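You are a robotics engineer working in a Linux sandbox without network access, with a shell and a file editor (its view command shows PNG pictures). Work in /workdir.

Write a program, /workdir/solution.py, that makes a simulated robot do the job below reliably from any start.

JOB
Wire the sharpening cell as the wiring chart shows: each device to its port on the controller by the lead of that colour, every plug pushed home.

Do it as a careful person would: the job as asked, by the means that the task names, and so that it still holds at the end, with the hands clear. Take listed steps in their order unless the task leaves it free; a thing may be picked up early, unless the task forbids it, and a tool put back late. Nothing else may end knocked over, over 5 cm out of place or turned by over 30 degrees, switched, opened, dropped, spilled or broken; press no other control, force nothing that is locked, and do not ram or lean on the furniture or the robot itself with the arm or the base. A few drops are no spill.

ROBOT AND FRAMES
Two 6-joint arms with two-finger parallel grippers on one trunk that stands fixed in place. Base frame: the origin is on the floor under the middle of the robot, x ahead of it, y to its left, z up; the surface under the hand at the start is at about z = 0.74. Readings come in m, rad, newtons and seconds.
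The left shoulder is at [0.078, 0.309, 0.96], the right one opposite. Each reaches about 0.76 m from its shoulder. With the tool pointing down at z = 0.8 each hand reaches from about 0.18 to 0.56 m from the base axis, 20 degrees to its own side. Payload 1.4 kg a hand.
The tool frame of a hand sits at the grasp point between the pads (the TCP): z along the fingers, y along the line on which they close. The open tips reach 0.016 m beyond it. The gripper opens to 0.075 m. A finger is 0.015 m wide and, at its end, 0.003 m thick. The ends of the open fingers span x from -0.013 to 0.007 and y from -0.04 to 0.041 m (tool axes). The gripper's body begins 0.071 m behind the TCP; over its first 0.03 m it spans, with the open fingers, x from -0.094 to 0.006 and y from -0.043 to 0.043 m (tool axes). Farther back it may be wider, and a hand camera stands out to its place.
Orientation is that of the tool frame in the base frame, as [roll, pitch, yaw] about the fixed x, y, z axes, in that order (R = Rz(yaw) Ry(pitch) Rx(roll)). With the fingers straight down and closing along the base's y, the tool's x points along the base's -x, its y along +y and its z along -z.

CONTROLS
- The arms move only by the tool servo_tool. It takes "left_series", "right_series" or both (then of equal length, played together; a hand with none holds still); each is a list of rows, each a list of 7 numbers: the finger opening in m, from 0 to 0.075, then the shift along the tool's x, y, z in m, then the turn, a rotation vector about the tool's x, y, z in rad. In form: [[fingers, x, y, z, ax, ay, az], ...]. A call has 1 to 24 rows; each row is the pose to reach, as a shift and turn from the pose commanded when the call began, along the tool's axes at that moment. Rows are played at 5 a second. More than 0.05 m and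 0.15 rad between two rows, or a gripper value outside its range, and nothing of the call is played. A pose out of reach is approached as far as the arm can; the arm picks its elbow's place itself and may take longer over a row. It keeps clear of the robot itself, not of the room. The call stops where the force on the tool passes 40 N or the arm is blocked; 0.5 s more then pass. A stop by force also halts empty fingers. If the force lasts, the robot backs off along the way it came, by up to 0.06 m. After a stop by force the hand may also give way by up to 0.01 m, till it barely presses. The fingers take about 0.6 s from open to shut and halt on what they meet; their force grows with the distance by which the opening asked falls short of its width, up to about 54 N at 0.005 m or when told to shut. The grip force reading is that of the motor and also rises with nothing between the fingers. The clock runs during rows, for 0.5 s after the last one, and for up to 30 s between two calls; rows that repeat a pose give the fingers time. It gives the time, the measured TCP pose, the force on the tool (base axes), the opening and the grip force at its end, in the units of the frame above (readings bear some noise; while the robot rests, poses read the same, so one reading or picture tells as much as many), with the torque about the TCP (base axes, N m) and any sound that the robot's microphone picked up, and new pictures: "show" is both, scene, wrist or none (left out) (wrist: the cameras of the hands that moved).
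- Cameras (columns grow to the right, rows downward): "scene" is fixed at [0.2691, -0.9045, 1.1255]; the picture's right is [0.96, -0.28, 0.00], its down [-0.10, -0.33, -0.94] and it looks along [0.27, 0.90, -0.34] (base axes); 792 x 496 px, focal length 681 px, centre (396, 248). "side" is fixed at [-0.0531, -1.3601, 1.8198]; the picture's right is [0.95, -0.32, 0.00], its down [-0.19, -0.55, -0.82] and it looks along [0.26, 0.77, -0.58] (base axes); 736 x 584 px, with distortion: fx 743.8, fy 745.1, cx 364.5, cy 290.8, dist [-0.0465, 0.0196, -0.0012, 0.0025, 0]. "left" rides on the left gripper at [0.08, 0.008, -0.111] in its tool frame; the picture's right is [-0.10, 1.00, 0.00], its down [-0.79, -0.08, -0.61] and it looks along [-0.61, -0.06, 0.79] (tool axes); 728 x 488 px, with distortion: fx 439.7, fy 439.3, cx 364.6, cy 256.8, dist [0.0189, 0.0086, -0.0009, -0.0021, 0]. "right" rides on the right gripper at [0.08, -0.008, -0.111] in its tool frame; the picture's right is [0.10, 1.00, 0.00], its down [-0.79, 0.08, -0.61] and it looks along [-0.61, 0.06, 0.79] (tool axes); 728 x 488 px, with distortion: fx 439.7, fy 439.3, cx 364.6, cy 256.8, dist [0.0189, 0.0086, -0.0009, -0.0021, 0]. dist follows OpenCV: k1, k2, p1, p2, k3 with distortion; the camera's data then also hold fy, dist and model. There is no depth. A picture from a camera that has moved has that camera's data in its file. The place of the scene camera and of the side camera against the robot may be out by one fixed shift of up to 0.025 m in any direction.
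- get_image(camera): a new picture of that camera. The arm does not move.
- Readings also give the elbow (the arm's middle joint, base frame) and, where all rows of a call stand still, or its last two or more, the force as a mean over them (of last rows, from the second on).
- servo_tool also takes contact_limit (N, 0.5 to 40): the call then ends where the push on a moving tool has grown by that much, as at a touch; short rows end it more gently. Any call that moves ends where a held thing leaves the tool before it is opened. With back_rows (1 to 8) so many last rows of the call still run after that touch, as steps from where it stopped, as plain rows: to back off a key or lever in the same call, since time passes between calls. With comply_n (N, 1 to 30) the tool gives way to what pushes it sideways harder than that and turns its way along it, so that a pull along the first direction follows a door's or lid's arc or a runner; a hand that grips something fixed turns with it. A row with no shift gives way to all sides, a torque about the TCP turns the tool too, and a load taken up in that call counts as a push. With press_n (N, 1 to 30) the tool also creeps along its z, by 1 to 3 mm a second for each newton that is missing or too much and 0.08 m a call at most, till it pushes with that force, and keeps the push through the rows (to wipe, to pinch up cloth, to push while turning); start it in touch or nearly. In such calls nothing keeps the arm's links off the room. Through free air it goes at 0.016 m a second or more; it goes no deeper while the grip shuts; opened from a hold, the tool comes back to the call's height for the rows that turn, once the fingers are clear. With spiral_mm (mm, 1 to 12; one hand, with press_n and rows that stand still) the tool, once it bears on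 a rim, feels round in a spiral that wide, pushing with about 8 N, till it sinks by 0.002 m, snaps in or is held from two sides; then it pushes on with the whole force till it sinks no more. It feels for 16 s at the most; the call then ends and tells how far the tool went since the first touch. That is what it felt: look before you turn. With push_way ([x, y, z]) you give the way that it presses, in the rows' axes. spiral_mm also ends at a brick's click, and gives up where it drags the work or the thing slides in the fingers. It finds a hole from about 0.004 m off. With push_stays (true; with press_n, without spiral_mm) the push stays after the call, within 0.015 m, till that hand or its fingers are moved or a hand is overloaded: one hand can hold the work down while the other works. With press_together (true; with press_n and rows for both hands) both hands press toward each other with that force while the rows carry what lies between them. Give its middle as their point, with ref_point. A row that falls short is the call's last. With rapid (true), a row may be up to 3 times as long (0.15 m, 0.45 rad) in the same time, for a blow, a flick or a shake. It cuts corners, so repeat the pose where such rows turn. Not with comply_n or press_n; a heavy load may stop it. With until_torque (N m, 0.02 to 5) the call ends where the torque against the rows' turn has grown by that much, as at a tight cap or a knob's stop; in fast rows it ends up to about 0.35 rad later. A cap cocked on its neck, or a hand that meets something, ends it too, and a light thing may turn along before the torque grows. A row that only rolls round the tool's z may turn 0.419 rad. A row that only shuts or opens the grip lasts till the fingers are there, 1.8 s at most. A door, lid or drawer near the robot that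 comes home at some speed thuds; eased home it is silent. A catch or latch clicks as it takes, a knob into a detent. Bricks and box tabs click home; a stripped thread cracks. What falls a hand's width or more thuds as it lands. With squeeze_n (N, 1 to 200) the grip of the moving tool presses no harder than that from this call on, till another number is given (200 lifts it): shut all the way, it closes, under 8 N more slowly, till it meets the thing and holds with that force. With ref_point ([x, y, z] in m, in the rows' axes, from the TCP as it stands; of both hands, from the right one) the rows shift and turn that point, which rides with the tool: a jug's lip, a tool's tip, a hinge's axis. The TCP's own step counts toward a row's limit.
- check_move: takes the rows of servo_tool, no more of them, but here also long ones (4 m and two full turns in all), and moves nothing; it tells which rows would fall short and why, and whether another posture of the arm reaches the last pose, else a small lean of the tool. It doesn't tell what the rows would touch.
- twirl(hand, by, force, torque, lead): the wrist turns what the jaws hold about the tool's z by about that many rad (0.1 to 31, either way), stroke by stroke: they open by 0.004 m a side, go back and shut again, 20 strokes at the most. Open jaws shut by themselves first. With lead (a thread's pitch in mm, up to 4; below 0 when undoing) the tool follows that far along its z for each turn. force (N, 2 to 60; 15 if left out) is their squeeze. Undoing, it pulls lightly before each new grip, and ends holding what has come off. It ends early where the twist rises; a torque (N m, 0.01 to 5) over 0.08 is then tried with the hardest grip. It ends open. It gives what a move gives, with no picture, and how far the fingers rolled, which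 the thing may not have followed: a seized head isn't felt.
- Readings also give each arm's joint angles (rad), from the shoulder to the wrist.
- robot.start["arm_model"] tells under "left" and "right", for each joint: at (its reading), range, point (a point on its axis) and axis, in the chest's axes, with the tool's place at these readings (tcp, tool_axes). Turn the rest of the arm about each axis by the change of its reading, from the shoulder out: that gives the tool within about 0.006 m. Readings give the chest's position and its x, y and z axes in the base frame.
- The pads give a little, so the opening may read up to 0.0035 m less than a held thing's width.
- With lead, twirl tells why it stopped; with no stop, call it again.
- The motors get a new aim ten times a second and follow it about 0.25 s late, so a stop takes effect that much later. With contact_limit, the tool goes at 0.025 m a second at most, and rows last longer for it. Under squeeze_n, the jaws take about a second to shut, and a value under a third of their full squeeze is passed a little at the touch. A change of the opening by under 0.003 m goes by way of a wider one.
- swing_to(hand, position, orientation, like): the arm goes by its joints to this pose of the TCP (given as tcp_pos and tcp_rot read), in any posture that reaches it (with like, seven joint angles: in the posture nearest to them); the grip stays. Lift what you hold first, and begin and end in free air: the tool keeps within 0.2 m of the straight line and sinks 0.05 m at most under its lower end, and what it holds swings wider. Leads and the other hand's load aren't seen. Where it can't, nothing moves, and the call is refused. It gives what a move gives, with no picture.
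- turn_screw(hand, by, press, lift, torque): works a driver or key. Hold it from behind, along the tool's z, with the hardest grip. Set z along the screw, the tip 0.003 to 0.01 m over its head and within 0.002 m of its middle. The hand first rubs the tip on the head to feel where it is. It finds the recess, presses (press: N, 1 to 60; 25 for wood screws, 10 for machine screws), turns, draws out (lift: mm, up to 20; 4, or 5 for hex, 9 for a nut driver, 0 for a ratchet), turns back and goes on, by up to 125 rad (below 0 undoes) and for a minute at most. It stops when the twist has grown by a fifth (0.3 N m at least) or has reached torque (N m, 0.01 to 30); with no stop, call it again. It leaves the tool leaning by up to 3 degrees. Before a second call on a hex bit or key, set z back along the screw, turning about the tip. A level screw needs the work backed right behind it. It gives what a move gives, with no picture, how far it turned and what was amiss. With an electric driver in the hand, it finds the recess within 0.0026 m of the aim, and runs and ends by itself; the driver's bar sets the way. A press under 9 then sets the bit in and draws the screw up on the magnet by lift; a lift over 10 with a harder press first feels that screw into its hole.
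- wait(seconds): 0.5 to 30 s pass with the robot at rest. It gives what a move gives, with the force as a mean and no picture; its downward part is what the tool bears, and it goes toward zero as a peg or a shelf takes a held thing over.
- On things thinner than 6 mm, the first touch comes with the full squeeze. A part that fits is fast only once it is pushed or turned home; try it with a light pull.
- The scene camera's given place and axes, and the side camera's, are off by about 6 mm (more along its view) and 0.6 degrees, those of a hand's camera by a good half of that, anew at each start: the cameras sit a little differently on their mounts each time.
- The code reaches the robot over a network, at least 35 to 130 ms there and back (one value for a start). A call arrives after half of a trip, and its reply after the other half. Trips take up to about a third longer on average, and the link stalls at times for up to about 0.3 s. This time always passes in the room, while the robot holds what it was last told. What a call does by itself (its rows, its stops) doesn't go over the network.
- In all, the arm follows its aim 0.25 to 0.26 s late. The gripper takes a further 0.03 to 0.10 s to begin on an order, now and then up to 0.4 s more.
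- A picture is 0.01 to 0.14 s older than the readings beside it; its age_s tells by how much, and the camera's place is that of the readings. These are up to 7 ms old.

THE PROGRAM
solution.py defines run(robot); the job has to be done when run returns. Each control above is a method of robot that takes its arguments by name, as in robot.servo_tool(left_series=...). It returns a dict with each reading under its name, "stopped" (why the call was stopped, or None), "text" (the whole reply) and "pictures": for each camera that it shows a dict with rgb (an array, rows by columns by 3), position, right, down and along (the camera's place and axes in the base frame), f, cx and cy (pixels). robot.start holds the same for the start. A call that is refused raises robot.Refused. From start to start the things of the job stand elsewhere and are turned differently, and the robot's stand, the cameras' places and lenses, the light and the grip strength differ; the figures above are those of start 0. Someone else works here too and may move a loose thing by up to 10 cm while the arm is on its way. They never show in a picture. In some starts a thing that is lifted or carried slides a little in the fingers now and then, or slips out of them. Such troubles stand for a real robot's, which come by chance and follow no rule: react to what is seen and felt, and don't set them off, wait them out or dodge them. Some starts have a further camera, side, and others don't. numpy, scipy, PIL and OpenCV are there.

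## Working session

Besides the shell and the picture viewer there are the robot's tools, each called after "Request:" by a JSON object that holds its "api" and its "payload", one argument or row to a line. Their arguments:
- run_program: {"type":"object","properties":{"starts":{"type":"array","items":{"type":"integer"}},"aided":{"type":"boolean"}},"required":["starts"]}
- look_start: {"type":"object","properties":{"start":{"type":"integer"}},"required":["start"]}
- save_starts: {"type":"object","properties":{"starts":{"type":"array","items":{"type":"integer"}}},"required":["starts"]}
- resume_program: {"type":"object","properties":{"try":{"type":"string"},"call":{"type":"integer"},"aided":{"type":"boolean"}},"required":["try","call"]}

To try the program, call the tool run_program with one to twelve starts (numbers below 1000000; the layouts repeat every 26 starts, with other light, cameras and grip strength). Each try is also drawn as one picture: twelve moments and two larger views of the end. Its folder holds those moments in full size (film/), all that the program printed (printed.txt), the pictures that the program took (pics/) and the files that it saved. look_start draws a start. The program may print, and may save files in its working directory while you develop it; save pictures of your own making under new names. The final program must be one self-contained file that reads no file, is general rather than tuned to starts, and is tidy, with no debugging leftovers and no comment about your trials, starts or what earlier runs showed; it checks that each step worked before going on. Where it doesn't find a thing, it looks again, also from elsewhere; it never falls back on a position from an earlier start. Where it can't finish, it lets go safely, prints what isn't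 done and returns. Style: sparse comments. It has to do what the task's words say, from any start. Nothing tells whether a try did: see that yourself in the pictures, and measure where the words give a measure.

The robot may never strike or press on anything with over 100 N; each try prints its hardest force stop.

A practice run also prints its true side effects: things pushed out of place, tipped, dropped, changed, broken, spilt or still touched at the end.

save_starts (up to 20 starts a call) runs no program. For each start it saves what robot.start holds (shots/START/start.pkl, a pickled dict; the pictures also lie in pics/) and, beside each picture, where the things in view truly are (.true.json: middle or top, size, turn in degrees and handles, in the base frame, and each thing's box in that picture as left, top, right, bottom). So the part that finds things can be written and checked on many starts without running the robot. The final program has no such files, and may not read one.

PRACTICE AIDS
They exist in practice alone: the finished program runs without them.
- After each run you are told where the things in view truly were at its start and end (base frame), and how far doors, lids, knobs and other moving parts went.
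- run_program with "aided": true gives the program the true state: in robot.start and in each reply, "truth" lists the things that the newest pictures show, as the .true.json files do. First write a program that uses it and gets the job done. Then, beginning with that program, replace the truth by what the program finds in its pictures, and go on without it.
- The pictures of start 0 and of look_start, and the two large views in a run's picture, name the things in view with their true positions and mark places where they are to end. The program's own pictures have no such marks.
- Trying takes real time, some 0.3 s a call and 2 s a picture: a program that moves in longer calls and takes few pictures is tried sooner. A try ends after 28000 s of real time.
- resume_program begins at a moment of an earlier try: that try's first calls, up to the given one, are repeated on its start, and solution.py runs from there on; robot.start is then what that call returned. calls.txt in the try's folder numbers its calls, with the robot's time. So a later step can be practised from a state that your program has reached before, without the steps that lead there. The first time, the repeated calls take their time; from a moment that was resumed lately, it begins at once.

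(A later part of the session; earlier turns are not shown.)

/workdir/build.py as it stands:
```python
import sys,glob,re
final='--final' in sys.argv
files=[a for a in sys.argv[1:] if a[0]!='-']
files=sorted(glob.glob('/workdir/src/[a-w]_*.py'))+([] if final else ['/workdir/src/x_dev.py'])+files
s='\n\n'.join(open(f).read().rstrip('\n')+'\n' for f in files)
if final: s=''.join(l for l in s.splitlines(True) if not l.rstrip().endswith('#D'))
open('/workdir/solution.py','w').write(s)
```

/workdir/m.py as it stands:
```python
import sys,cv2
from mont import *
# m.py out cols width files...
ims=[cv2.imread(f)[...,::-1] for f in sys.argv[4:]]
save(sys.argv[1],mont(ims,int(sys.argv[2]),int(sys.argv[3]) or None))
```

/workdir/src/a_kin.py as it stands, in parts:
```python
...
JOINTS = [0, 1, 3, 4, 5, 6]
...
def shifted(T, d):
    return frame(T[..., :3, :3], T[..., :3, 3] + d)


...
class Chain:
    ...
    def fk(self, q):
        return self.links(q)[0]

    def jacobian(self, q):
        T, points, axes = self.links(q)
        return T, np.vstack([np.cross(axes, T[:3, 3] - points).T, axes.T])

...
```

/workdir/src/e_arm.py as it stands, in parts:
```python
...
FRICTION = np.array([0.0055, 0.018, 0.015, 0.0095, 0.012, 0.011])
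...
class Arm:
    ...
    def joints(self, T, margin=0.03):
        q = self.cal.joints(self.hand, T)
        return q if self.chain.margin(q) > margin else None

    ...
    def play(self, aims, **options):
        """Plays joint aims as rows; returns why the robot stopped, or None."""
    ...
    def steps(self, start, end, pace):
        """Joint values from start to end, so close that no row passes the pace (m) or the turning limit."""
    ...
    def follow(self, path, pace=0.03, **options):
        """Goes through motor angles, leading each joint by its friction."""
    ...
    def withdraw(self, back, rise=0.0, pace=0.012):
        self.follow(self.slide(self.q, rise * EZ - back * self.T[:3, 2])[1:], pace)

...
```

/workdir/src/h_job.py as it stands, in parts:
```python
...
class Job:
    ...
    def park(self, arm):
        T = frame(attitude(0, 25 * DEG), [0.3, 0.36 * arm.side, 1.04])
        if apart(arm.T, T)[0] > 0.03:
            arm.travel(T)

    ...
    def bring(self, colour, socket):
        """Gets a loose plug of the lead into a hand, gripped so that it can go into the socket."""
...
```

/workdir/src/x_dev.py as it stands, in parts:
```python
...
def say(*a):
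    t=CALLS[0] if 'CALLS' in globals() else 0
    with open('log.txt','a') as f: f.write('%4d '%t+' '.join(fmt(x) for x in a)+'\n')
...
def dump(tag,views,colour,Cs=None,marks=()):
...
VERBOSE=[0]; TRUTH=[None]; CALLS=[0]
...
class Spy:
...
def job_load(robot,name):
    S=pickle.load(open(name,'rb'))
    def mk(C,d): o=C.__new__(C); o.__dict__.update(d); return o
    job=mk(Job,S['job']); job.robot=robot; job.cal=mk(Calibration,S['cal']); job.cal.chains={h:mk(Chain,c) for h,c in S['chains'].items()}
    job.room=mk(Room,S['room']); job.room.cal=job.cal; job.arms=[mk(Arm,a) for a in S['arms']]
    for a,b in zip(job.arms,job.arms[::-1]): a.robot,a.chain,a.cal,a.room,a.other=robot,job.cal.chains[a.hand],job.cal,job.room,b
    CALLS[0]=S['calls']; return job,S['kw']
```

Request:
{"api": "run_program", "payload": {
  "starts": [0,1,2,3],
  "aided": true
}}

```text
start 0: the program ran to its end; ended at 1174 s after 811 calls; force stops 0; side effects: none; picture: runs/021_start0/film.png
truly, at the start (base frame, m): blue lead middle [0.611, 0.245, 0.742]; blue plug middle [0.493, 0.282, 0.745], turned -73.0 degrees; blue plug middle [0.534, 0.148, 0.745], turned -73.0 degrees; yellow lead middle [0.556, 0.051, 0.743]; yellow plug middle [0.448, 0.116, 0.746], turned -87.0 degrees; yellow plug middle [0.455, -0.023, 0.746], turned -87.0 degrees; green lead middle [0.557, -0.129, 0.743]; green plug middle [0.448, -0.066, 0.746], turned -86.0 degrees; green plug middle [0.457, -0.206, 0.746], turned -86.0 degrees; red lead middle [0.613, -0.397, 0.743]; red plug middle [0.544, -0.294, 0.746], turned -112.0 degrees; red plug middle [0.492, -0.424, 0.746], turned -112.0 degrees; door lever middle [0.039, 0.572, 1.021], turned to -0.0 degrees (shut 0.0, open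 40.0)
truly, at the end (base frame, m): blue lead middle [0.41, 0.24, 0.785]; blue plug middle [0.48, 0.127, 0.752], turned -132.0 degrees; blue plug middle [0.313, 0.242, 0.787], turned 177.0 degrees; yellow lead middle [0.332, 0.02, 0.814]; yellow plug middle [0.305, 0.12, 0.782], turned -119.0 degrees; yellow plug middle [0.305, -0.101, 0.782], turned 150.0 degrees; green lead middle [0.337, -0.158, 0.809]; green plug middle [0.305, -0.059, 0.782], turned 128.0 degrees; green plug middle [0.305, -0.28, 0.782], turned -60.0 degrees; red lead middle [0.38, -0.402, 0.799]; red plug middle [0.305, -0.4, 0.784], turned -50.0 degrees; red plug middle [0.44, -0.301, 0.747], turned -67.0 degrees; door lever middle [0.039, 0.572, 1.021], turned to -0.0 degrees (shut 0.0, open 40.0)
truly, parts that move: door lever turns from 0 (shut) to 40 (open) degrees: -0 at the start, -0 to -0 on the way, -0 at the end
plugged: ['2', '3', 'camera', 'lamp', 'relay', 'sensor']

start 1: the program ran to its end; ended at 1203 s after 841 calls; force stops 0; side effects: none; picture: runs/021_start1/film.png
truly, at the start (base frame, m): blue lead middle [0.682, 0.117, 0.743]; blue plug middle [0.593, 0.228, 0.745], turned -115.0 degrees; blue plug middle [0.588, 0.09, 0.746], turned -126.0 degrees; yellow lead middle [0.647, -0.003, 0.744]; yellow plug middle [0.525, 0.009, 0.746], turned -66.0 degrees; yellow plug middle [0.58, -0.111, 0.746], turned -60.0 degrees; green lead middle [0.71, -0.16, 0.744]; green plug middle [0.66, -0.027, 0.746], turned -124.0 degrees; green plug middle [0.599, -0.166, 0.746], turned -117.0 degrees; red lead middle [0.664, -0.338, 0.743]; red plug middle [0.557, -0.276, 0.746], turned -86.0 degrees; red plug middle [0.567, -0.416, 0.746], turned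 -86.0 degrees
truly, at the end (base frame, m): blue lead middle [0.526, 0.184, 0.776]; blue plug middle [0.603, 0.191, 0.747], turned 122.0 degrees; blue plug middle [0.612, 0.158, 0.748], turned 41.0 degrees; yellow lead middle [0.451, 0.079, 0.801]; yellow plug middle [0.405, 0.17, 0.782], turned -12.0 degrees; yellow plug middle [0.405, -0.051, 0.782], turned 56.0 degrees; green lead middle [0.511, -0.229, 0.772]; green plug middle [0.539, -0.101, 0.746], turned -141.0 degrees; green plug middle [0.405, -0.23, 0.782], turned -42.0 degrees; red lead middle [0.378, -0.226, 0.795]; red plug middle [0.405, -0.35, 0.784], turned -119.0 degrees; red plug middle [0.405, -0.135, 0.784], turned 60.0 degrees; door lever middle [0.139, 0.622, 1.021], turned to -0.0 degrees (shut 0.0, open 40.0)
truly, parts that move: door lever turns from 0 (shut) to 40 (open) degrees: -0 at the start, -0 to -0 on the way, -0 at the end
plugged: ['3', 'MOTOR', 'lamp', 'relay', 'sensor']

start 2: the program ran to its end; ended at 1118 s after 802 calls; force stops 0; side effects: none; picture: runs/021_start2/film.png
truly, at the start (base frame, m): blue lead middle [0.663, 0.201, 0.742]; blue plug middle [0.601, 0.308, 0.745], turned -116.0 degrees; blue plug middle [0.541, 0.182, 0.745], turned -116.0 degrees; yellow lead middle [0.703, 0.089, 0.745]; yellow plug middle [0.606, 0.106, 0.746], turned -78.0 degrees; yellow plug middle [0.634, -0.031, 0.746], turned -78.0 degrees; green lead middle [0.706, -0.071, 0.743]; green plug middle [0.604, 0.018, 0.746], turned -80.0 degrees; green plug middle [0.629, -0.12, 0.746], turned -80.0 degrees; red lead middle [0.711, -0.227, 0.743]; red plug middle [0.581, -0.181, 0.746], turned -60.0 degrees; red plug middle [0.651, -0.302, 0.746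], turned -60.0 degrees
truly, at the end (base frame, m): blue lead middle [0.453, 0.085, 0.796]; blue plug middle [0.404, 0.125, 0.784], turned -180.0 degrees; blue plug middle [0.5, 0.193, 0.748], turned 10.0 degrees; yellow lead middle [0.529, 0.058, 0.753]; yellow plug middle [0.563, 0.143, 0.75], turned 138.0 degrees; yellow plug middle [0.404, -0.008, 0.777], turned -104.0 degrees; green lead middle [0.42, -0.065, 0.801]; green plug middle [0.405, -0.18, 0.782], turned -165.0 degrees; green plug middle [0.405, 0.041, 0.782], turned 110.0 degrees; red lead middle [0.403, -0.173, 0.851]; red plug middle [0.405, -0.3, 0.784], turned -90.0 degrees; red plug middle [0.404, -0.085, 0.784], turned -40.0 degrees; door lever middle [0.139, 0.672, 1.021], turned to -0.0 degrees (shut 0.0, open 40.0)
truly, parts that move: door lever turns from 0 (shut) to 40 (open) degrees: -0 at the start, -0 to -0 on the way, -0 at the end; socket switch turns from -7 (shut) to 7 (open) degrees: -7 at the start, -7 to -7 on the way, -7 at the end
plugged: ['2', 'CAM', 'MOTOR', 'lamp', 'relay']

start 3: the program ran to its end; ended at 983 s after 715 calls; force stops 0; side effects: none; picture: runs/021_start3/film.png
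truly, at the start (base frame, m): blue lead middle [0.718, 0.242, 0.742]; blue plug middle [0.657, 0.339, 0.745], turned -119.0 degrees; blue plug middle [0.589, 0.217, 0.745], turned -119.0 degrees; yellow lead middle [0.702, 0.039, 0.744]; yellow plug middle [0.629, 0.082, 0.746], turned -101.0 degrees; yellow plug middle [0.602, -0.056, 0.746], turned -101.0 degrees; green lead middle [0.709, -0.053, 0.744]; green plug middle [0.589, 0.003, 0.746], turned -77.0 degrees; green plug middle [0.62, -0.133, 0.746], turned -79.0 degrees; red lead middle [0.66, -0.205, 0.743]; red plug middle [0.545, -0.156, 0.746], turned -81.0 degrees; red plug middle [0.573, -0.293, 0.746], turned -79.0 degrees
truly, at the end (base frame, m): blue lead middle [0.423, 0.216, 0.868]; blue plug middle [0.405, 0.125, 0.784], turned 0.0 degrees; blue plug middle [0.406, 0.339, 0.785], turned 180.0 degrees; yellow lead middle [0.502, 0.019, 0.81]; yellow plug middle [0.405, -0.001, 0.782], turned -150.0 degrees; yellow plug middle [0.518, -0.068, 0.748], turned -59.0 degrees; green lead middle [0.411, -0.075, 0.847]; green plug middle [0.405, -0.18, 0.782], turned -38.0 degrees; green plug middle [0.405, 0.041, 0.782], turned -111.0 degrees; red lead middle [0.451, -0.202, 0.831]; red plug middle [0.404, -0.085, 0.784], turned 70.0 degrees; red plug middle [0.405, -0.3, 0.784], turned -90.0 degrees; door lever middle [0.139, 0.672, 1.021], turned to -0.0 degrees (shut 0.0, open 40.0)
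truly, parts that move: door lever turns from 0 (shut) to 40 (open) degrees: -0 at the start, -0 to -0 on the way, -0 at the end
plugged: ['2', '3', 'CAM', 'MOTOR', 'camera', 'lamp', 'relay']
```

```bash
cd /workdir; for s in 0 1 2 3; do echo "== $s"; grep -E "SETBACK|DONE|recover|level|slid\?|!" runs/021_start$s/log.txt | grep -v "'snap'" | cut -c1-150; done
```

```text
== 0
  52 in hand: slid? 0.30 [phi 115.5 psi 0 s 11.6 off 0.1 y -0.2]
 100 DONE green lamp
 126 in hand: slid? 0.28 [phi 114.6 psi 0 s 12.3 off 0.9 y -0.2]
 129 in hand: slid? 0.15 [phi 113.1 psi 0 s 15.0 off 3.1 y -0.8]
 180 DONE green 2
 249 DONE yellow sensor
 312 DONE yellow 3
 334 in hand: slid? 0.24 [phi 111.1 psi -0 s 12.9 off 0.5 y 0.1]
 393 level 1.83
 422 DONE blue camera
 494 level 8.00
 559 level 8.00
 617 SETBACK blue CAM the blue plug did not go into CAM
 632 SETBACK blue CAM the blue plug is no longer where it was
 681 in hand: slid? 0.29 [phi 150.5 psi -90 s 11.9 off 1.7 y 0.4]
 725 DONE red relay
 766 SETBACK red MOTOR the hands did not meet to pass the red plug
 795    ! servo_tool None {'left hand out of reach': 'row 16 (row 16: the arm would meet the other arm; short by 0.023 m and 0.035 rad)'}
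 796 SETBACK red MOTOR the left arm was stopped on its way
 798    ! servo_tool None {'left hand out of reach': 'row 1 (row 1: the arm would meet the other arm; short by 0.007 m and 0.0 rad)'}
== 1
  93    ! servo_tool stopped in row 6 (left hand): the arm was blocked; the commanded pose is now the measured one {}
  94    ! servo_tool stopped in row 16 (left hand): the arm was blocked; the commanded pose is now the measured one {}
 104 level 1.14
 127 DONE green lamp
 138 SETBACK green 2 the green plug is no longer where it was
 161 SETBACK green 2 the green plug was not gripped
 192 in hand: slid? 0.15 [phi 116.0 psi 0 s 6.6 off 1.0 y 0.8]
 248 level 1.74
 272 DONE yellow sensor
 287    ! servo_tool None {'right hand out of reac': "row 1 (row 1: the arm can't take that pose from this posture; short by 0.024 m and 0.07 rad)"}
 288 SETBACK yellow 3 the right arm was stopped on its way
 317 in hand: slid? 0.23 [phi 115.1 psi 0 s 11.2 off 1.5 y -0.2]
 381 level 1.51
 407 DONE yellow 3
 427 in hand: slid? 0.62 [phi -72.6 psi -180 s -10.2 off -3.6 y -0.2]
 428    ! servo_tool stopped in row 16 (left hand): the arm was blocked; the commanded pose is now the measured one {}
 428 SETBACK blue camera the left arm was stopped on its way
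 457    ! servo_tool stopped in row 16 (left hand): the arm was blocked; the commanded pose is now the measured one {}
 457 SETBACK blue camera the left arm was stopped on its way
 481 SETBACK blue CAM the blue plug is no longer where it was
 488    ! servo_tool stopped in row 16 (left hand): the arm was blocked; the commanded pose is now the measured one {}
 488 SETBACK blue CAM the left arm was stopped on its way
 491    ! servo_tool stopped in row 16 (left hand): the arm was blocked; the commanded pose is now the measured one {}
 491 in recover: the left arm was stopped on its way
 548 SETBACK red relay the hands did not meet to pass the red plug
 672 DONE red relay
 692 in hand: slid? 0.19 [phi 116.2 psi -0 s 9.6 off -1.2 y 0.3]
 695 in hand: slid? 0.25 [phi 115.9 psi -0 s 12.2 off 0.3 y 0.2]
 722 in hand: slid? 0.08163 [phi 24.1 psi -90 s -7.2 off -9.0 y -1.1]
 722 SETBACK red MOTOR the red plug is held badly for its socket
 723    ! servo_tool None {'left hand out of reach': 'row 10 (row 10: the arm is stretched; short by 0.007 m and 0.052 rad)'}
 724 in recover: the left arm was stopped on its way
 753 in hand: slid? 0.29 [phi 120.0 psi 0 s 9.0 off -2.8 y 0.3]
 756 in hand: slid? 0.21 [phi 119.7 psi 0 s 11.8 off -1.5 y 0.1]
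 814 level 2.29
 839 DONE red MOTOR
== 2
 108 DONE green lamp
 150 in hand: slid? 0.22 [phi 133.8 psi 90 s 11.6 off -1.5 y 0.9]
 153 in hand: slid? 0.09091 [phi 131.8 psi 90 s 13.6 off -3.4 y 1.1]
 214 level -2.92
 240 DONE green 2
 311 SETBACK yellow sensor the right arm cannot reach a pose
 368 in hand: slid? 0.16 [phi 39.8 psi 90 s 3.1 off -0.9 y 1.0]
 371 in hand: slid? 0 [phi 35.2 psi 90 s 1.6 off -2.8 y 0.5]
 371 SETBACK yellow sensor the yellow plug is not seen in the fingers
 389 SETBACK yellow 3 the yellow plug is no longer where it was
 401 SETBACK yellow 3 the yellow plug is no longer where it was
 442 SETBACK blue camera the blue plug was not gripped
 495 SETBACK blue camera the blue plug was not gripped
 522 in hand: slid? 0.29 [phi 99.7 psi -0 s 9.0 off 3.5 y 0.3]
 572 DONE blue CAM
 621 in hand: slid? 0.24 [phi 162.6 psi -90 s 15.4 off 2.6 y 0.0]
 670 DONE red relay
 754 level 1.63
 800 DONE red MOTOR
== 3
  47 in hand: slid? 0.29 [phi 115.6 psi 0 s 10.8 off -0.2 y -0.1]
 105 DONE green lamp
 129 in hand: slid? 0.67 [phi -69.4 psi 180 s 14.5 off -10.3 y -1.1]
 177 DONE green 2
 227 SETBACK yellow sensor the hands did not meet to pass the yellow plug
 282 SETBACK yellow sensor the hands did not meet to pass the yellow plug
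 313 in hand: slid? 0.30 [phi 116.3 psi 0 s 11.6 off 0.1 y 0.3]
 365 level -0.75
 389 DONE yellow 3
 482 DONE blue camera
 554 DONE blue CAM
 650 DONE red relay
 713 DONE red MOTOR
```

```bash
cd /workdir && for s in 0 1 2 3; do ls -l --time-style=+%T runs/021_start$s/ | awk '{print $6}' | sort | sed -n '2p;$p' | tr '\n' ' '; grep -c get_image runs/021_start$s/calls.txt; done; python3 - <<'E'
import os,glob,re
fs=sorted(glob.glob('/workdir/runs/021_start3/d0*.jpg'))
print([(os.path.basename(f)[1:5],int(os.path.getmtime(f)-os.path.getmtime(fs[0]))) for f in fs[::6]])
E
python3 m.py /tmp/a.png 2 1400 runs/021_start[0-3]/film/$(ls runs/021_start0/film | sort | tail -1); ls runs/021_start0/film
```

```text
00:00:00 19:13:19 152
00:00:00 19:11:41 144
00:00:00 19:11:21 153
00:00:00 19:07:03 143
[('0030', 0), ('0057', 67), ('0096', 196), ('0131', 280), ('0153', 396), ('0188', 483), ('0241', 586), ('0266', 633), ('0305', 717), ('0333', 766), ('0356', 838), ('0392', 941), ('0420', 992), ('0461', 1081), ('0487', 1144), ('0528', 1232), ('0556', 1317), ('0586', 1364), ('0627', 1474), ('0655', 1550), ('0686', 1636)]
00_0s.png
01_41s.png
02_89s.png
03_128s.png
04_186s.png
05_288s.png
06_400s.png
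07_617s.png
08_725s.png
09_846s.png
10_1046s.png
11_1174s.png
```

```bash
cd /workdir && cat > l.py <<'E'
import sys,re
run,a,b=sys.argv[1],int(sys.argv[2]),int(sys.argv[3]); skip=sys.argv[4] if len(sys.argv)>4 else '^$'
for l in open(f'/workdir/runs/{run}/log.txt'):
    if a<=int(l.split()[0])<=b and not re.search(skip,l): print(l.rstrip()[:190])
E
python3 l.py 021_start3 178 282; python3 l.py 021_start1 520 548; python3 l.py 021_start0 726 798; cd runs; python3 ../m.py /tmp/a.png 2 1440 021_start3/d02[01]?_take.jpg 021_start3/d02[67]?_take.jpg 021_start0/d07[56]?_take.jpg
```

```text
 179 find yellow 0 ['(0.582 0.036 0.747)'] TRUE [0.595, 0.04, 0.746] t90 y-155.0 z[0.74, 0.753] [0.503, -0.116, 0.748] t81 y-136.0 z[0.738, 0.759]
 182 find yellow 1 ['(0.582 0.036 0.747)'] TRUE [0.595, 0.04, 0.746] t90 y-155.0 z[0.74, 0.753] [0.503, -0.116, 0.748] t81 y-136.0 z[0.738, 0.759]
 185 find yellow 2 ['(0.582 0.036 0.747)'] TRUE [0.595, 0.04, 0.746] t90 y-155.0 z[0.74, 0.753] [0.503, -0.116, 0.748] t81 y-136.0 z[0.738, 0.759]
 185 plan yellow sensor 0.34 (0.582 0.036 0.747) (-0.413 0.911 -0.001) left True
 188 hover (-1.7 2.7 -0.4)
 195 low (0.780 0.350 -0.058) 1.00 TRUE (-14.8 0.7 0.3) tilt 90 yaw -155.0
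 198 touch (-2.6 -0.4 -3.3)
 199 shut left [phi 119.6 psi 0 s 12.2 off -1.5 y 0.0] 0.0121 None
 201 in hand left [phi 119.6 psi 0 s 12.2 off -1.5 y 0.0] -> [phi 121.5 psi 0 s 12.1 off -0.0 y 0.5] 0.49 0.0121
 201 meet left 0.80 (0.490 0.113 0.914) (-0.621 0.760 -0.190) [phi 35.0 psi 90 s -5.5 off 0.0 y 0.0]
 203 in hand left [phi 121.5 psi 0 s 12.1 off -0.0 y 0.5] -> [phi 121.5 psi 0 s 12.2 off -0.1 y 0.5] 0.37 0.0121
 213 take (-1.2 0.4 -1.2) 2.50 0.54 0
 221 take (0.7 -1.6 0.2) 0.36 0.53 0
 227 SETBACK yellow sensor the hands did not meet to pass the yellow plug
 241 find yellow 0 ['(0.581 0.091 0.747)'] TRUE [0.592, 0.094, 0.746] t90 y-146.0 z[0.74, 0.753] [0.504, -0.095, 0.746] t90 y-98.0 z[0.74, 0.753]
 244 find yellow 1 ['(0.581 0.091 0.747)'] TRUE [0.592, 0.094, 0.746] t90 y-146.0 z[0.74, 0.753] [0.504, -0.095, 0.746] t90 y-98.0 z[0.74, 0.753]
 247 find yellow 2 ['(0.581 0.091 0.747)'] TRUE [0.592, 0.094, 0.746] t90 y-146.0 z[0.74, 0.753] [0.504, -0.095, 0.746] t90 y-98.0 z[0.74, 0.753]
 247 plan yellow sensor 0.28 (0.581 0.091 0.747) (-0.561 0.828 -0.001) left True
 250 hover (-2.7 2.3 -0.2)
 255 low (-0.272 0.787 -0.267) 1.00 TRUE (-15.4 1.4 0.1) tilt 90 yaw -146.0
 261 touch (0.0 -0.0 -1.6)
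 262 shut left [phi 115.0 psi 0 s 11.5 off 0.1 y -0.0] 0.0119 None
 264 in hand left [phi 115.0 psi 0 s 11.5 off 0.1 y -0.0] -> [phi 116.8 psi 0 s 12.3 off -0.8 y 0.3] 0.31 0.0119
 264 meet left 1.69 (0.463 0.118 0.926) (-0.768 0.577 -0.278) [phi 40.0 psi 90 s -5.5 off -0.0 y 0.0]
 266 in hand left [phi 116.8 psi 0 s 12.3 off -0.8 y 0.3] -> [phi 116.8 psi -0 s 12.4 off -0.8 y 0.2] 0.31 0.0118
 272 take (-2.0 -1.2 -2.0) 2.29 0.55 0
 276 take (-0.133 0.459 -0.513) 0.11 0.55 0
 282 SETBACK yellow sensor the hands did not meet to pass the yellow plug
 521 in hand right [phi 100.7 psi 0 s -11.0 off -0.4 y -0.0] -> [phi 98.0 psi 0 s -13.8 off 1.0 y -0.5] 0.52 0.0117
 521 meet right 1.20 (0.487 -0.251 0.933) (-0.720 0.636 0.279) [phi 165.0 psi -90 s 11.5 off -0.0 y 0.0]
 524 in hand right [phi 98.0 psi 0 s -13.8 off 1.0 y -0.5] -> [phi 98.0 psi 0 s -13.7 off 0.9 y -0.3] 0.90 0.0117
 534 take (0.934 -0.168 -0.138) 2.35 0.84 0
 542 take (-0.703 0.409 0.103) 1.72 0.68 0.01316
 548 SETBACK red relay the hands did not meet to pass the red plug
 728 find red 0 [] TRUE [0.305, -0.4, 0.784] t2 y-50.0 z[0.761, 0.808] [0.444, -0.379, 0.746] t90 y-27.0 z[0.74, 0.753]
 730 find red 1 [] TRUE [0.305, -0.4, 0.784] t2 y-50.0 z[0.761, 0.808] [0.444, -0.379, 0.746] t90 y-27.0 z[0.74, 0.753]
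 733 find red 2 [] TRUE [0.305, -0.4, 0.784] t2 y-50.0 z[0.761, 0.808] [0.444, -0.379, 0.746] t90 y-27.0 z[0.74, 0.753]
 735 find red 3 ['(0.432 -0.378 0.747)'] TRUE [0.305, -0.4, 0.784] t2 y-50.0 z[0.761, 0.808] [0.444, -0.379, 0.746] t90 y-27.0 z[0.74, 0.753]
 735 plan red MOTOR 0.20 (0.432 -0.378 0.747) (0.540 0.842 0.001) right True
 738 hover (0.9 -2.9 0.5)
 740 low (-0.1 -1.5 -0.4) 1.00 TRUE (-11.2 -3.5 0.8) tilt 90 yaw -27.0
 744 touch (-0.2 0.3 -1.2)
 745 shut right [phi -75.1 psi 180 s 11.6 off 0.9 y -0.0] 0.012 None
 747 in hand right [phi -75.1 psi 180 s 11.6 off 0.9 y -0.0] -> [phi -74.7 psi -180 s 11.2 off 0.0 y 0.1] 0.78 0.0119
 747 meet right 1.19 (0.361 -0.228 0.942) (0.993 0.024 -0.113) [phi 25.0 psi 90 s -5.5 off 0.0 y 0.0]
 750 in hand right [phi -74.7 psi -180 s 11.2 off 0.0 y 0.1] -> [phi -74.6 psi -180 s 11.2 off -0.1 y -0.0] 0.78 0.012
 756 take (4.1 -2.7 2.5) 1.00 0.61 0
 760 take (0.0 0.1 1.2) 0.91 0.43 0
 766 SETBACK red MOTOR the hands did not meet to pass the red plug
 781 find red 0 ['(0.426 -0.319 0.747)'] TRUE [0.305, -0.4, 0.784] t1 y-50.0 z[0.761, 0.808] [0.436, -0.319, 0.747] t90 y-67.0 z[0.74, 0.754]
 781 plan red MOTOR 0.20 (0.426 -0.319 0.747) (0.919 0.394 -0.007) right True
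 783 hover (0.2 -1.4 0.2)
 785 low (-0.5 -1.1 -0.2) 1.00 TRUE (-10.9 -2.7 -0.4) tilt 90 yaw -67.0
 788 touch (-0.4 0.4 -2.2)
 789 shut right [phi -75.0 psi 180 s 11.3 off 1.2 y -0.0] 0.0124 None
 791 in hand right [phi -75.0 psi 180 s 11.3 off 1.2 y -0.0] -> [phi -75.1 psi -180 s 11.5 off 0.2 y 0.2] 0.74 0.0124
 791 meet right 0.88 (0.354 -0.222 0.959) (0.987 0.154 0.035) [phi 25.0 psi 90 s -5.5 off 0.0 y 0.0]
 793 in hand right [phi -75.1 psi -180 s 11.5 off 0.2 y 0.2] -> [phi -75.1 psi -180 s 11.5 off 0.1 y 0.2] 0.78 0.0124
 795    ! servo_tool None {'left hand out of reach': 'row 16 (row 16: the arm would meet the other arm; short by 0.023 m and 0.035 rad)'}
 796 SETBACK red MOTOR the left arm was stopped on its way
 798    ! servo_tool None {'left hand out of reach': 'row 1 (row 1: the arm would meet the other arm; short by 0.007 m and 0.0 rad)'}
```

View /tmp/a.png

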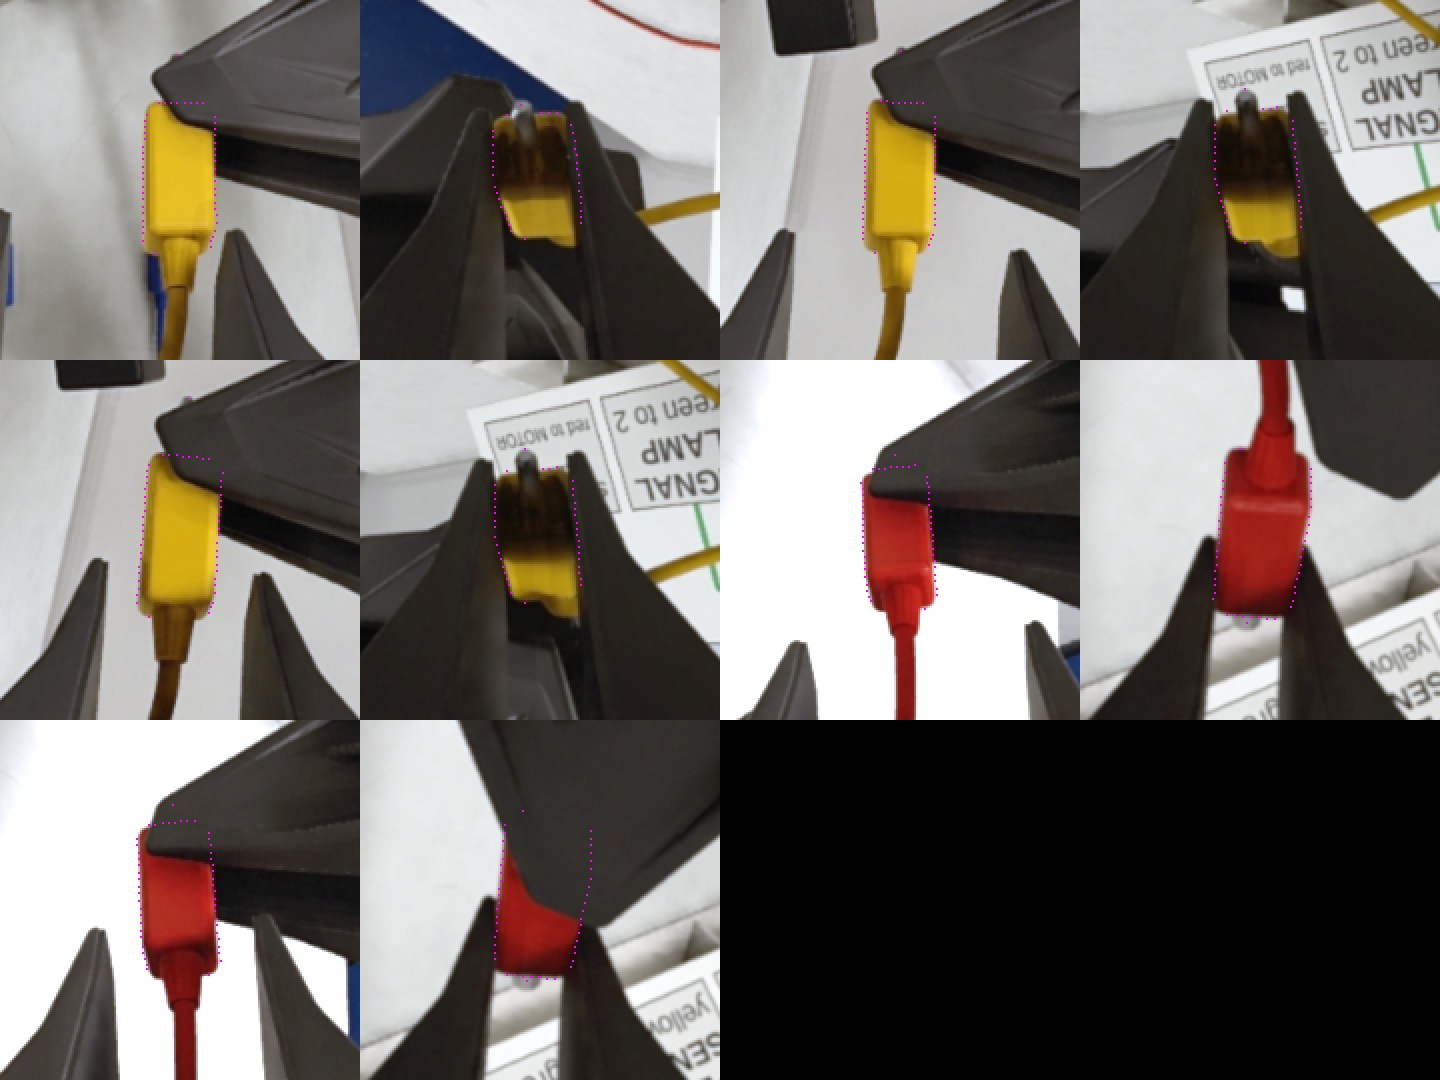

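```bash
cd /workdir && python3 l.py 021_start1 70 127 'in hand' | cut -c1-110; python3 l.py 021_start1 220 272 'in hand' | cut -c1-110
```

```text
  73 insert green lamp left 0.51
  78 sight (-3.9 3.4 6.1) sunk -3.20 0.14 TRUE (-0.8 2.0 1.6) tilt 2 yaw -39.0
  83 over (-0.4 0.2 3.3)
  84   down (-0.6 -0.1 3.1) (-0.800 0.300 0.500)
  85   down (-0.1 -0.0 1.3) (0.4 0.1 3.5)
  86   down (0.3 0.0 1.2) (0.2 -0.9 5.4)
  87   down (0.0 -0.2 1.2) (-0.3 0.6 4.4)
  88   down (0.320 0.036 0.801) (-2.1 1.4 5.1)
  89 press 4 0.02559 (-1.2 1.6 9.1)
  90 sight (2.0 -2.5 -0.0) sunk -1.67 0.53 TRUE (-0.2 3.1 0.5) tilt 2 yaw -39.0
  91 press 4 0.04038 (0.0 0.9 8.4)
  92 press 8 -1.44 (-1.8 1.3 12.2)
  93    ! servo_tool stopped in row 6 (left hand): the arm was blocked; the commanded pose is now the measured
  93 press 11 1.27 (-1.1 0.9 3.3)
  94    ! servo_tool stopped in row 16 (left hand): the arm was blocked; the commanded pose is now the measure
  94 press 14 1.61 (-0.5 0.6 4.0)
  98 sight (-1.6 -0.1 7.2) sunk -6.43 1.14 TRUE (-0.9 2.2 1.7) tilt 2 yaw -40.0
 100 over (-0.4 -0.3 4.8)
 101   down (-0.4 2.3 1.5) (-1.2 1.3 2.2)
 102   down (-0.5 2.3 1.2) (-2.3 2.7 3.4)
 103   down (-0.7 1.5 0.9) (-4.9 7.2 3.4)
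 104   down (1.4 -1.7 1.1) (0.5 -1.1 3.5)
 104 level 1.14
 107 sight (1.3 5.7 1.6) sunk 0.12 -4.99 TRUE (-1.4 2.4 2.1) tilt 3 yaw -39.0
 112 over (-0.3 0.7 2.8)
 113   down (-0.8 1.7 -1.8) (-1.2 3.8 1.8)
 114   down (-1.0 1.6 -2.4) (-1.2 0.9 2.8)
 115   down (-0.8 1.6 -3.2) (-0.5 3.2 2.3)
 116   down (-0.7 1.6 -3.6) (-1.5 3.3 3.9)
 117   down (-0.4 1.4 -7.4) (-0.2 0.4 5.2)
 118 press 4 -8.86 (0.9 -1.2 8.0)
 119 sight (-0.7 1.7 -8.9) sunk 9.70 -0.74 TRUE (1.4 4.0 0.6) tilt 2 yaw -40.0
 120 press 4 -9.43 (-0.5 -1.6 10.5)
 121    ! servo_tool None {'heard': 'snap'}
 121 press 8 -14.49 (-3.5 4.8 10.1)
 127 DONE green lamp
 224 over (-0.5 0.8 4.6)
 225   down (-1.5 1.5 2.4) (0.1 0.1 2.4)
 226   down (-1.5 1.1 2.2) (-0.9 0.7 4.2)
 227   down (-1.2 1.3 1.9) (-2.7 1.4 7.0)
 228   down (-0.8 1.5 1.9) (-2.9 0.7 8.2)
 229 press 4 1.59 (-1.0 -0.3 9.7)
 230 sight (0.8 3.7 1.4) sunk -1.25 -3.79 TRUE (-2.5 5.1 1.9) tilt 1 yaw -10.0
 231 press 4 1.45 (-1.5 -0.4 10.7)
 232 press 8 1.30 (-3.0 0.8 15.1)
 233 press 11 0.94 (-4.1 -0.6 17.7)
 234 press 14 0.57 (-4.4 -0.9 20.0)
 238 sight (-4.4 3.6 7.4) sunk -3.70 -2.48 TRUE (-3.4 1.8 1.9) tilt 3 yaw -10.0
 243 over (-1.0 0.8 4.5)
 244   down (-0.5 1.3 2.6) (0.0 -0.2 1.2)
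 245   down (0.3 0.8 1.8) (-1.4 1.0 3.5)
 246   down (0.6 0.7 1.9) (-1.2 2.4 4.7)
 247   down (0.8 0.8 1.8) (-2.2 1.2 5.8)
 248   down (0.5 0.5 1.7) (-1.5 1.6 6.4)
 248 level 1.74
 251 sight (0.3 2.9 10.9) sunk -10.54 -2.98 TRUE (-2.7 1.8 1.4) tilt 2 yaw -10.0
 255 over (-0.1 0.3 4.5)
 256   down (-2.0 2.2 1.1) (0.700 -1.000 0.100)
 257   down (-0.7 1.1 -0.7) (-0.4 1.2 2.1)
 258   down (-0.4 0.6 -2.6) (-0.6 0.4 2.2)
 259   down (-0.1 0.7 -3.0) (-1.3 1.1 3.4)
 260   down (-0.2 0.6 -4.1) (-3.0 1.0 5.9)
 261   down (-0.1 1.9 -6.0) (-1.4 0.4 4.1)
 262 press 4 -6.08 (-0.9 -0.7 6.3)
 263 sight (-2.5 3.3 -6.4) sunk 8.33 -2.48 TRUE (-2.1 4.8 2.1) tilt 2 yaw -10.0
 264 press 4 -6.74 (-1.6 -0.6 8.1)
 265 press 8 -8.13 (-1.2 -0.7 10.4)
 266    ! servo_tool None {'heard': 'snap'}
 266 press 11 -12.79 (-0.6 -0.5 11.4)
 272 DONE yellow sensor
```

```bash
cd /workdir && ls runs/021_start3/s0*.pkl | tr '\n' ' ' && cat > tmp/y_a.py <<'E'
def run(robot):
    robot=Spy(robot); job,kw=job_load(robot,'/workdir/runs/021_start3/s0177.pkl'); VERBOSE[0]=1
    try: job.bring(kw['colour'],kw['socket'])
    except Setback as e: say(e)
    VERBOSE[0]=0
    arm=job.arms[1]
    arm.withdraw(.04)
    T0=arm.T; rng=np.random.default_rng(0)
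    say('slack',arm.slack[0]*1e3,arm.slack[1]*1e3)
    sg=np.array([1,1,-1,1,1,1.])
    for name,amps,rep in (('d1',np.linspace(1.7,.6,12),1),('d2',np.linspace(1.5,.7,7),2)):
        bias=np.zeros(6)
        for k in range(7):
            q=arm.joints(shifted(T0,rng.normal(size=3)*.003))
            c=q+bias
            aims=[c+(-1)**i*a*FRICTION*sg for i,a in enumerate(amps) for _ in range(rep)]+[c]
            arm.play(arm.steps(arm.aim_q,c,.03)+aims)
            e=(arm.chain.fk(arm.q)-arm.chain.fk(q))[:3,3]
            say(name,'err mm',e*1e3,'joint',(arm.q-q)*1e3,'bias',(c-arm.q)*1e3)
            bias=c-arm.q if k==0 else .5*bias+.5*(c-arm.q)
    for j in range(2):
        for way in (1,-1):
            for k in range(7):
                q0=arm.q.copy()
                a=arm.aim_q+way*FRICTION*.5
                arm.play([a,a])
                say('ramp',way,'dq',(arm.q-q0)*1e3,'lag',(arm.aim_q-arm.q)*1e3)
        break
E
python3 build.py tmp/y_a.py
```

```text
runs/021_start3/s0028.pkl runs/021_start3/s0076.pkl runs/021_start3/s0105.pkl runs/021_start3/s0148.pkl runs/021_start3/s0177.pkl runs/021_start3/s0239.pkl runs/021_start3/s0294.pkl runs/021_start3/s0333.pkl runs/021_start3/s0389.pkl runs/021_start3/s0458.pkl runs/021_start3/s0482.pkl runs/021_start3/s0528.pkl runs/021_start3/s0554.pkl runs/021_start3/s0624.pkl runs/021_start3/s0650.pkl runs/021_start3/s0686.pkl 
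```

Request:
{"api": "resume_program", "payload": {
  "try": "021_start3",
  "call": 177,
  "aided": true
}}

```text
start 3: the program ran to its end; ended at 376 s after 78 calls; force stops 0; side effects: wc yellow lead a is still touched; picture: runs/022_start3/film.png
truly, at the start (base frame, m): blue lead middle [0.718, 0.242, 0.742]; blue plug middle [0.657, 0.339, 0.745], turned -119.0 degrees; blue plug middle [0.589, 0.217, 0.745], turned -119.0 degrees; yellow lead middle [0.702, 0.039, 0.744]; yellow plug middle [0.629, 0.082, 0.746], turned -101.0 degrees; yellow plug middle [0.602, -0.056, 0.746], turned -101.0 degrees; green lead middle [0.709, -0.053, 0.744]; green plug middle [0.589, 0.003, 0.746], turned -77.0 degrees; green plug middle [0.62, -0.133, 0.746], turned -79.0 degrees; red lead middle [0.66, -0.205, 0.743]; red plug middle [0.545, -0.156, 0.746], turned -81.0 degrees; red plug middle [0.573, -0.293, 0.746], turned -79.0 degrees
truly, at the end (base frame, m): blue lead middle [0.718, 0.242, 0.742]; blue plug middle [0.657, 0.339, 0.745], turned -119.0 degrees; blue plug middle [0.589, 0.217, 0.745], turned -119.0 degrees; yellow lead middle [0.576, 0.024, 0.806]; yellow plug middle [0.503, 0.126, 0.889], turned -150.0 degrees; yellow plug middle [0.532, -0.127, 0.749], turned -59.0 degrees; green lead middle [0.487, -0.116, 0.79]; green plug middle [0.405, -0.18, 0.782], turned -40.0 degrees; green plug middle [0.635, -0.115, 0.747], turned -178.0 degrees; red lead middle [0.662, -0.205, 0.743]; red plug middle [0.549, -0.155, 0.746], turned -79.0 degrees; red plug middle [0.573, -0.293, 0.746], turned -79.0 degrees; wiring chart middle [0.841, -0.008, 0.888], turned -90.0 degrees
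truly, parts that move: door lever turns from 0 (shut) to 40 (open) degrees: -0 at the start, -0 to -0 on the way, -0 at the end
```

```bash
cd /workdir; python3 - <<'E'
import re
for l in open('/workdir/runs/022_start3/log.txt'):
    if int(l.split()[0])>=203:
        if 'settle' in l:
            g=re.findall(r'\(([^)]*)\)',l); print(l[:4],'miss',g[0],'| lag',' '.join('%4.0f'%(float(x)*1e3) for x in g[1].split()),'| q',g[2],'|',g[3])
        else: print(l.rstrip()[:150])
E
```

```text
 203 shut left [phi 125.0 psi 0 s 12.6 off 0.4 y -0.0] 0.0115 None
 205 in hand left [phi 125.0 psi 0 s 12.6 off 0.4 y -0.0] -> [phi 126.5 psi 0 s 13.0 off 1.0 y 0.5] 0.33 0.0115
 205 meet left 0.80 (0.493 0.129 0.904) (-0.572 0.794 -0.205) [phi 35.0 psi 90 s -5.5 off 0.0 y 0.0]
 207 in hand left [phi 126.5 psi 0 s 13.0 off 1.0 y 0.5] -> [phi 126.5 psi 0 s 13.1 off 1.0 y 0.6] 0.33 0.0115
 210 miss 0.1 1.2 -5.2 | lag    2   30  -25   -8   13    5 | q 0.5 1.0 0.9 0.4 0.6 1.2 | -5.4 -2.4 1.1
 211 miss -1.0 0.5 1.3 | lag    4   21  -10  -11   14   -9 | q 0.5 1.1 0.9 0.4 0.6 1.2 | -2.0 -1.4 0.3
 213 take (-4.2 -5.4 -4.8) 2.88 0.68 0.0119
 214 miss -5.0 3.4 -5.3 | lag    8   29  -18   19   11  -10 | q 0.5 1.1 0.8 0.5 0.7 1.1 | -6.6 -3.1 0.3
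 215 miss 3.6 -0.2 5.0 | lag    4   23    8   10   13    9 | q 0.5 1.1 0.8 0.5 0.7 1.1 | 0.1 -1.3 0.9
 216 miss 0.1 -1.2 3.5 | lag   -4  -18  -28   10   12    2 | q 0.5 1.1 0.8 0.5 0.7 1.1 | 6.4 2.5 -0.7
 217 miss -0.7 -0.3 3.0 | lag   -6  -21  -33   28    9    2 | q 0.5 1.1 0.8 0.5 0.7 1.1 | 4.7 3.7 -1.7
 218 miss 0.8 0.7 1.4 | lag   -4  -18  -35   22    6    1 | q 0.5 1.1 0.8 0.5 0.7 1.1 | -0.500 -0.100 -1.000
 220 take (-0.4 0.9 -2.5) 2.71 0.66 0.01205
 221 miss 1.4 3.0 11.7 | lag    6  -15   12  -15   -9   11 | q 0.5 1.1 0.9 0.4 0.6 1.2 | 4.6 1.4 0.7
 222 miss 1.0 1.5 9.1 | lag    6  -26  -26   -9    5    7 | q 0.5 1.1 0.9 0.4 0.6 1.2 | -0.3 -0.6 -2.1
 223 miss -4.4 -0.5 -1.6 | lag    6  -29   -4   -4  -21    3 | q 0.5 1.1 0.9 0.4 0.6 1.2 | 2.9 1.0 -1.9
 224 miss 1.7 -1.0 4.2 | lag    4  -30    7   16  -20  -11 | q 0.5 1.1 0.9 0.4 0.6 1.2 | 4.6 2.1 -0.5
 225 miss 3.1 1.0 4.9 | lag   -3  -29   -1    1  -14   -4 | q 0.5 1.1 0.9 0.4 0.6 1.2 | 2.0 0.8 -1.2
 226 the hands did not meet to pass the yellow plug
 227 slack (-6.1 -17.0 -17.5 -12.1 -14.6 -9.1) (5.0 22.8 18.5 9.6 11.5 10.3)
 228 d1 err mm (-0.7 0.3 -2.5) joint (0.9 2.8 4.4 -4.6 -0.8 0.8) bias (-0.9 -2.8 -4.4 4.6 0.8 -0.8)
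 229 d1 err mm (-0.2 0.2 -1.7) joint (0.5 2.7 0.6 -0.5 0.5 1.5) bias (-1.4 -5.5 -5.0 5.1 0.3 -2.3)
 230 d1 err mm (0.2 -0.4 2.6) joint (-1.1 -5.0 1.7 -1.2 -2.0 0.6) bias (-0.1 0.8 -6.4 6.0 2.5 -2.1)
 231 d1 err mm (-0.4 0.3 -7.8) joint (0.6 17.6 -5.9 4.0 -1.1 3.7) bias (-1.2 -19.2 0.3 1.4 2.6 -5.5)
 232 d1 err mm (0.5 -1.0 -5.9) joint (-2.0 12.3 -2.8 1.4 -0.4 -0.9) bias (1.1 -22.7 0.2 2.0 2.4 -2.7)
 233 d1 err mm (-1.1 0.6 3.7) joint (2.0 -12.1 8.7 -2.6 2.6 0.6) bias (-1.9 -4.5 -10.0 5.3 -0.4 -3.8)
 234 d1 err mm (1.6 -0.2 14.5) joint (-1.4 -26.6 2.0 -6.4 -0.0 -2.3) bias (0.5 16.0 -7.6 10.4 1.0 -1.2)
 235 d2 err mm (0.6 1.1 2.4) joint (1.9 -0.7 -9.3 5.3 4.7 -0.2) bias (-1.9 0.7 9.3 -5.3 -4.7 0.2)
 236 d2 err mm (-1.9 -1.0 -7.5) joint (-0.3 4.8 16.9 -7.6 -0.5 -0.2) bias (-1.6 -4.1 -7.6 2.3 -4.2 0.4)
 237 d2 err mm (-1.6 -1.3 -9.5) joint (-0.9 13.9 4.8 5.5 -1.0 -0.7) bias (-0.8 -15.6 -4.0 -7.0 -3.4 1.0)
 238 d2 err mm (2.3 0.4 1.8) joint (-1.3 6.8 -16.7 2.2 -2.2 1.5) bias (0.0 -15.5 15.1 -6.5 -1.8 -0.9)
 239 d2 err mm (-0.1 0.2 5.1) joint (0.6 -10.8 2.3 -0.6 0.7 -2.6) bias (-1.2 -1.3 4.5 -4.8 -3.6 2.5)
 240 d2 err mm (-1.1 0.2 -3.3) joint (1.1 0.6 12.0 -10.6 0.0 2.6) bias (-2.0 -7.3 -6.4 5.5 -3.2 -1.4)
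 241 d2 err mm (0.9 0.2 1.6) joint (0.1 -2.5 -1.9 -1.0 3.8 -0.4) bias (-1.5 -4.5 1.5 1.2 -7.0 0.3)
 242 ramp 1 dq (1.9 1.2 1.7 -0.2 -0.2 0.5) lag (-0.7 3.3 7.3 6.1 -0.7 5.2)
 243 ramp 1 dq (1.5 3.3 13.8 1.6 0.1 10.2) lag (0.5 9.1 1.1 9.3 5.2 0.6)
 244 ramp 1 dq (1.4 0.7 2.4 0.3 1.0 1.5) lag (1.8 17.3 6.1 13.7 10.2 4.6)
 245 ramp 1 dq (1.9 8.4 4.8 14.0 4.2 5.6) lag (2.6 17.9 8.8 4.5 12.0 4.5)
 246 ramp 1 dq (1.6 2.5 5.0 1.9 4.2 3.1) lag (3.8 24.4 11.3 7.3 13.8 6.9)
 247 ramp 1 dq (2.9 7.9 18.1 -0.2 5.8 3.1) lag (3.6 25.5 0.7 12.2 14.0 9.2)
 248 ramp 1 dq (1.6 12.6 -0.0 3.3 2.6 3.8) lag (4.7 21.9 8.2 13.7 17.4 10.9)
 249 ramp -1 dq (-0.2 -2.8 3.2 1.6 0.7 1.6) lag (2.2 15.7 -2.5 7.3 10.7 3.8)
 250 ramp -1 dq (-1.3 -1.0 -2.3 -2.7 -0.6 0.7) lag (0.7 7.7 -7.6 5.3 5.3 -2.3)
 251 ramp -1 dq (-0.3 -1.6 -1.2 2.4 1.8 -0.6) lag (-1.7 0.3 -13.9 -1.9 -2.5 -7.2)
 252 ramp -1 dq (-2.5 -3.1 -24.9 0.1 -1.3 -10.6) lag (-2.0 -5.6 3.5 -6.8 -7.2 -2.2)
 253 ramp -1 dq (-2.3 -0.6 -6.9 0.6 -0.3 0.1) lag (-2.4 -14.0 2.9 -12.2 -12.9 -7.8)
 254 ramp -1 dq (0.1 0.1 -3.1 -12.5 1.3 -0.9) lag (-5.3 -23.1 -1.5 -4.4 -20.3 -12.4)
 255 ramp -1 dq (-1.1 -4.1 -3.5 -6.8 -6.8 -9.2) lag (-6.9 -28.0 -5.6 -2.4 -19.5 -8.8)
```

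```bash
cd /workdir && cat > tmp/y_a.py <<'E'
def run(robot):
    job=Job(robot); arm=job.arms[1]; R=[]
    job.cal.place=np.array([.4,.02])
    job.park(job.arms[0])
    arm.follow([np.array([.5,1.08,.85,.45,.65,1.15])])
    def rec(tag):
        r=arm.reply; R.append((tag,arm.aim_q.copy(),arm.q.copy(),np.array(r['right_joint angles'])[JOINTS],np.r_[r['right_wrist_force'],r['right_wrist_torque']],arm.chain.jacobian(arm.q)[1],r['time_s']))
    rec('start')
    for k in range(3): arm.play([arm.aim_q]*3); rec('hold')
    for way in (1,-1):
        for k in range(24):
            a=arm.aim_q+way*FRICTION*.3; arm.play([a,a]); rec('ramp')
        for k in range(2): arm.play([arm.aim_q]*3); rec('hold')
    for way in (1,-1):
        for k in range(14):
            a=arm.aim_q+way*.006*np.eye(6)[2]; arm.play([a,a]); rec('elbow')
    pickle.dump(R,open('R.pkl','wb')); print(arm.reply['text'][:900])
E
python3 build.py tmp/y_a.py
```

```text
(no output)
```

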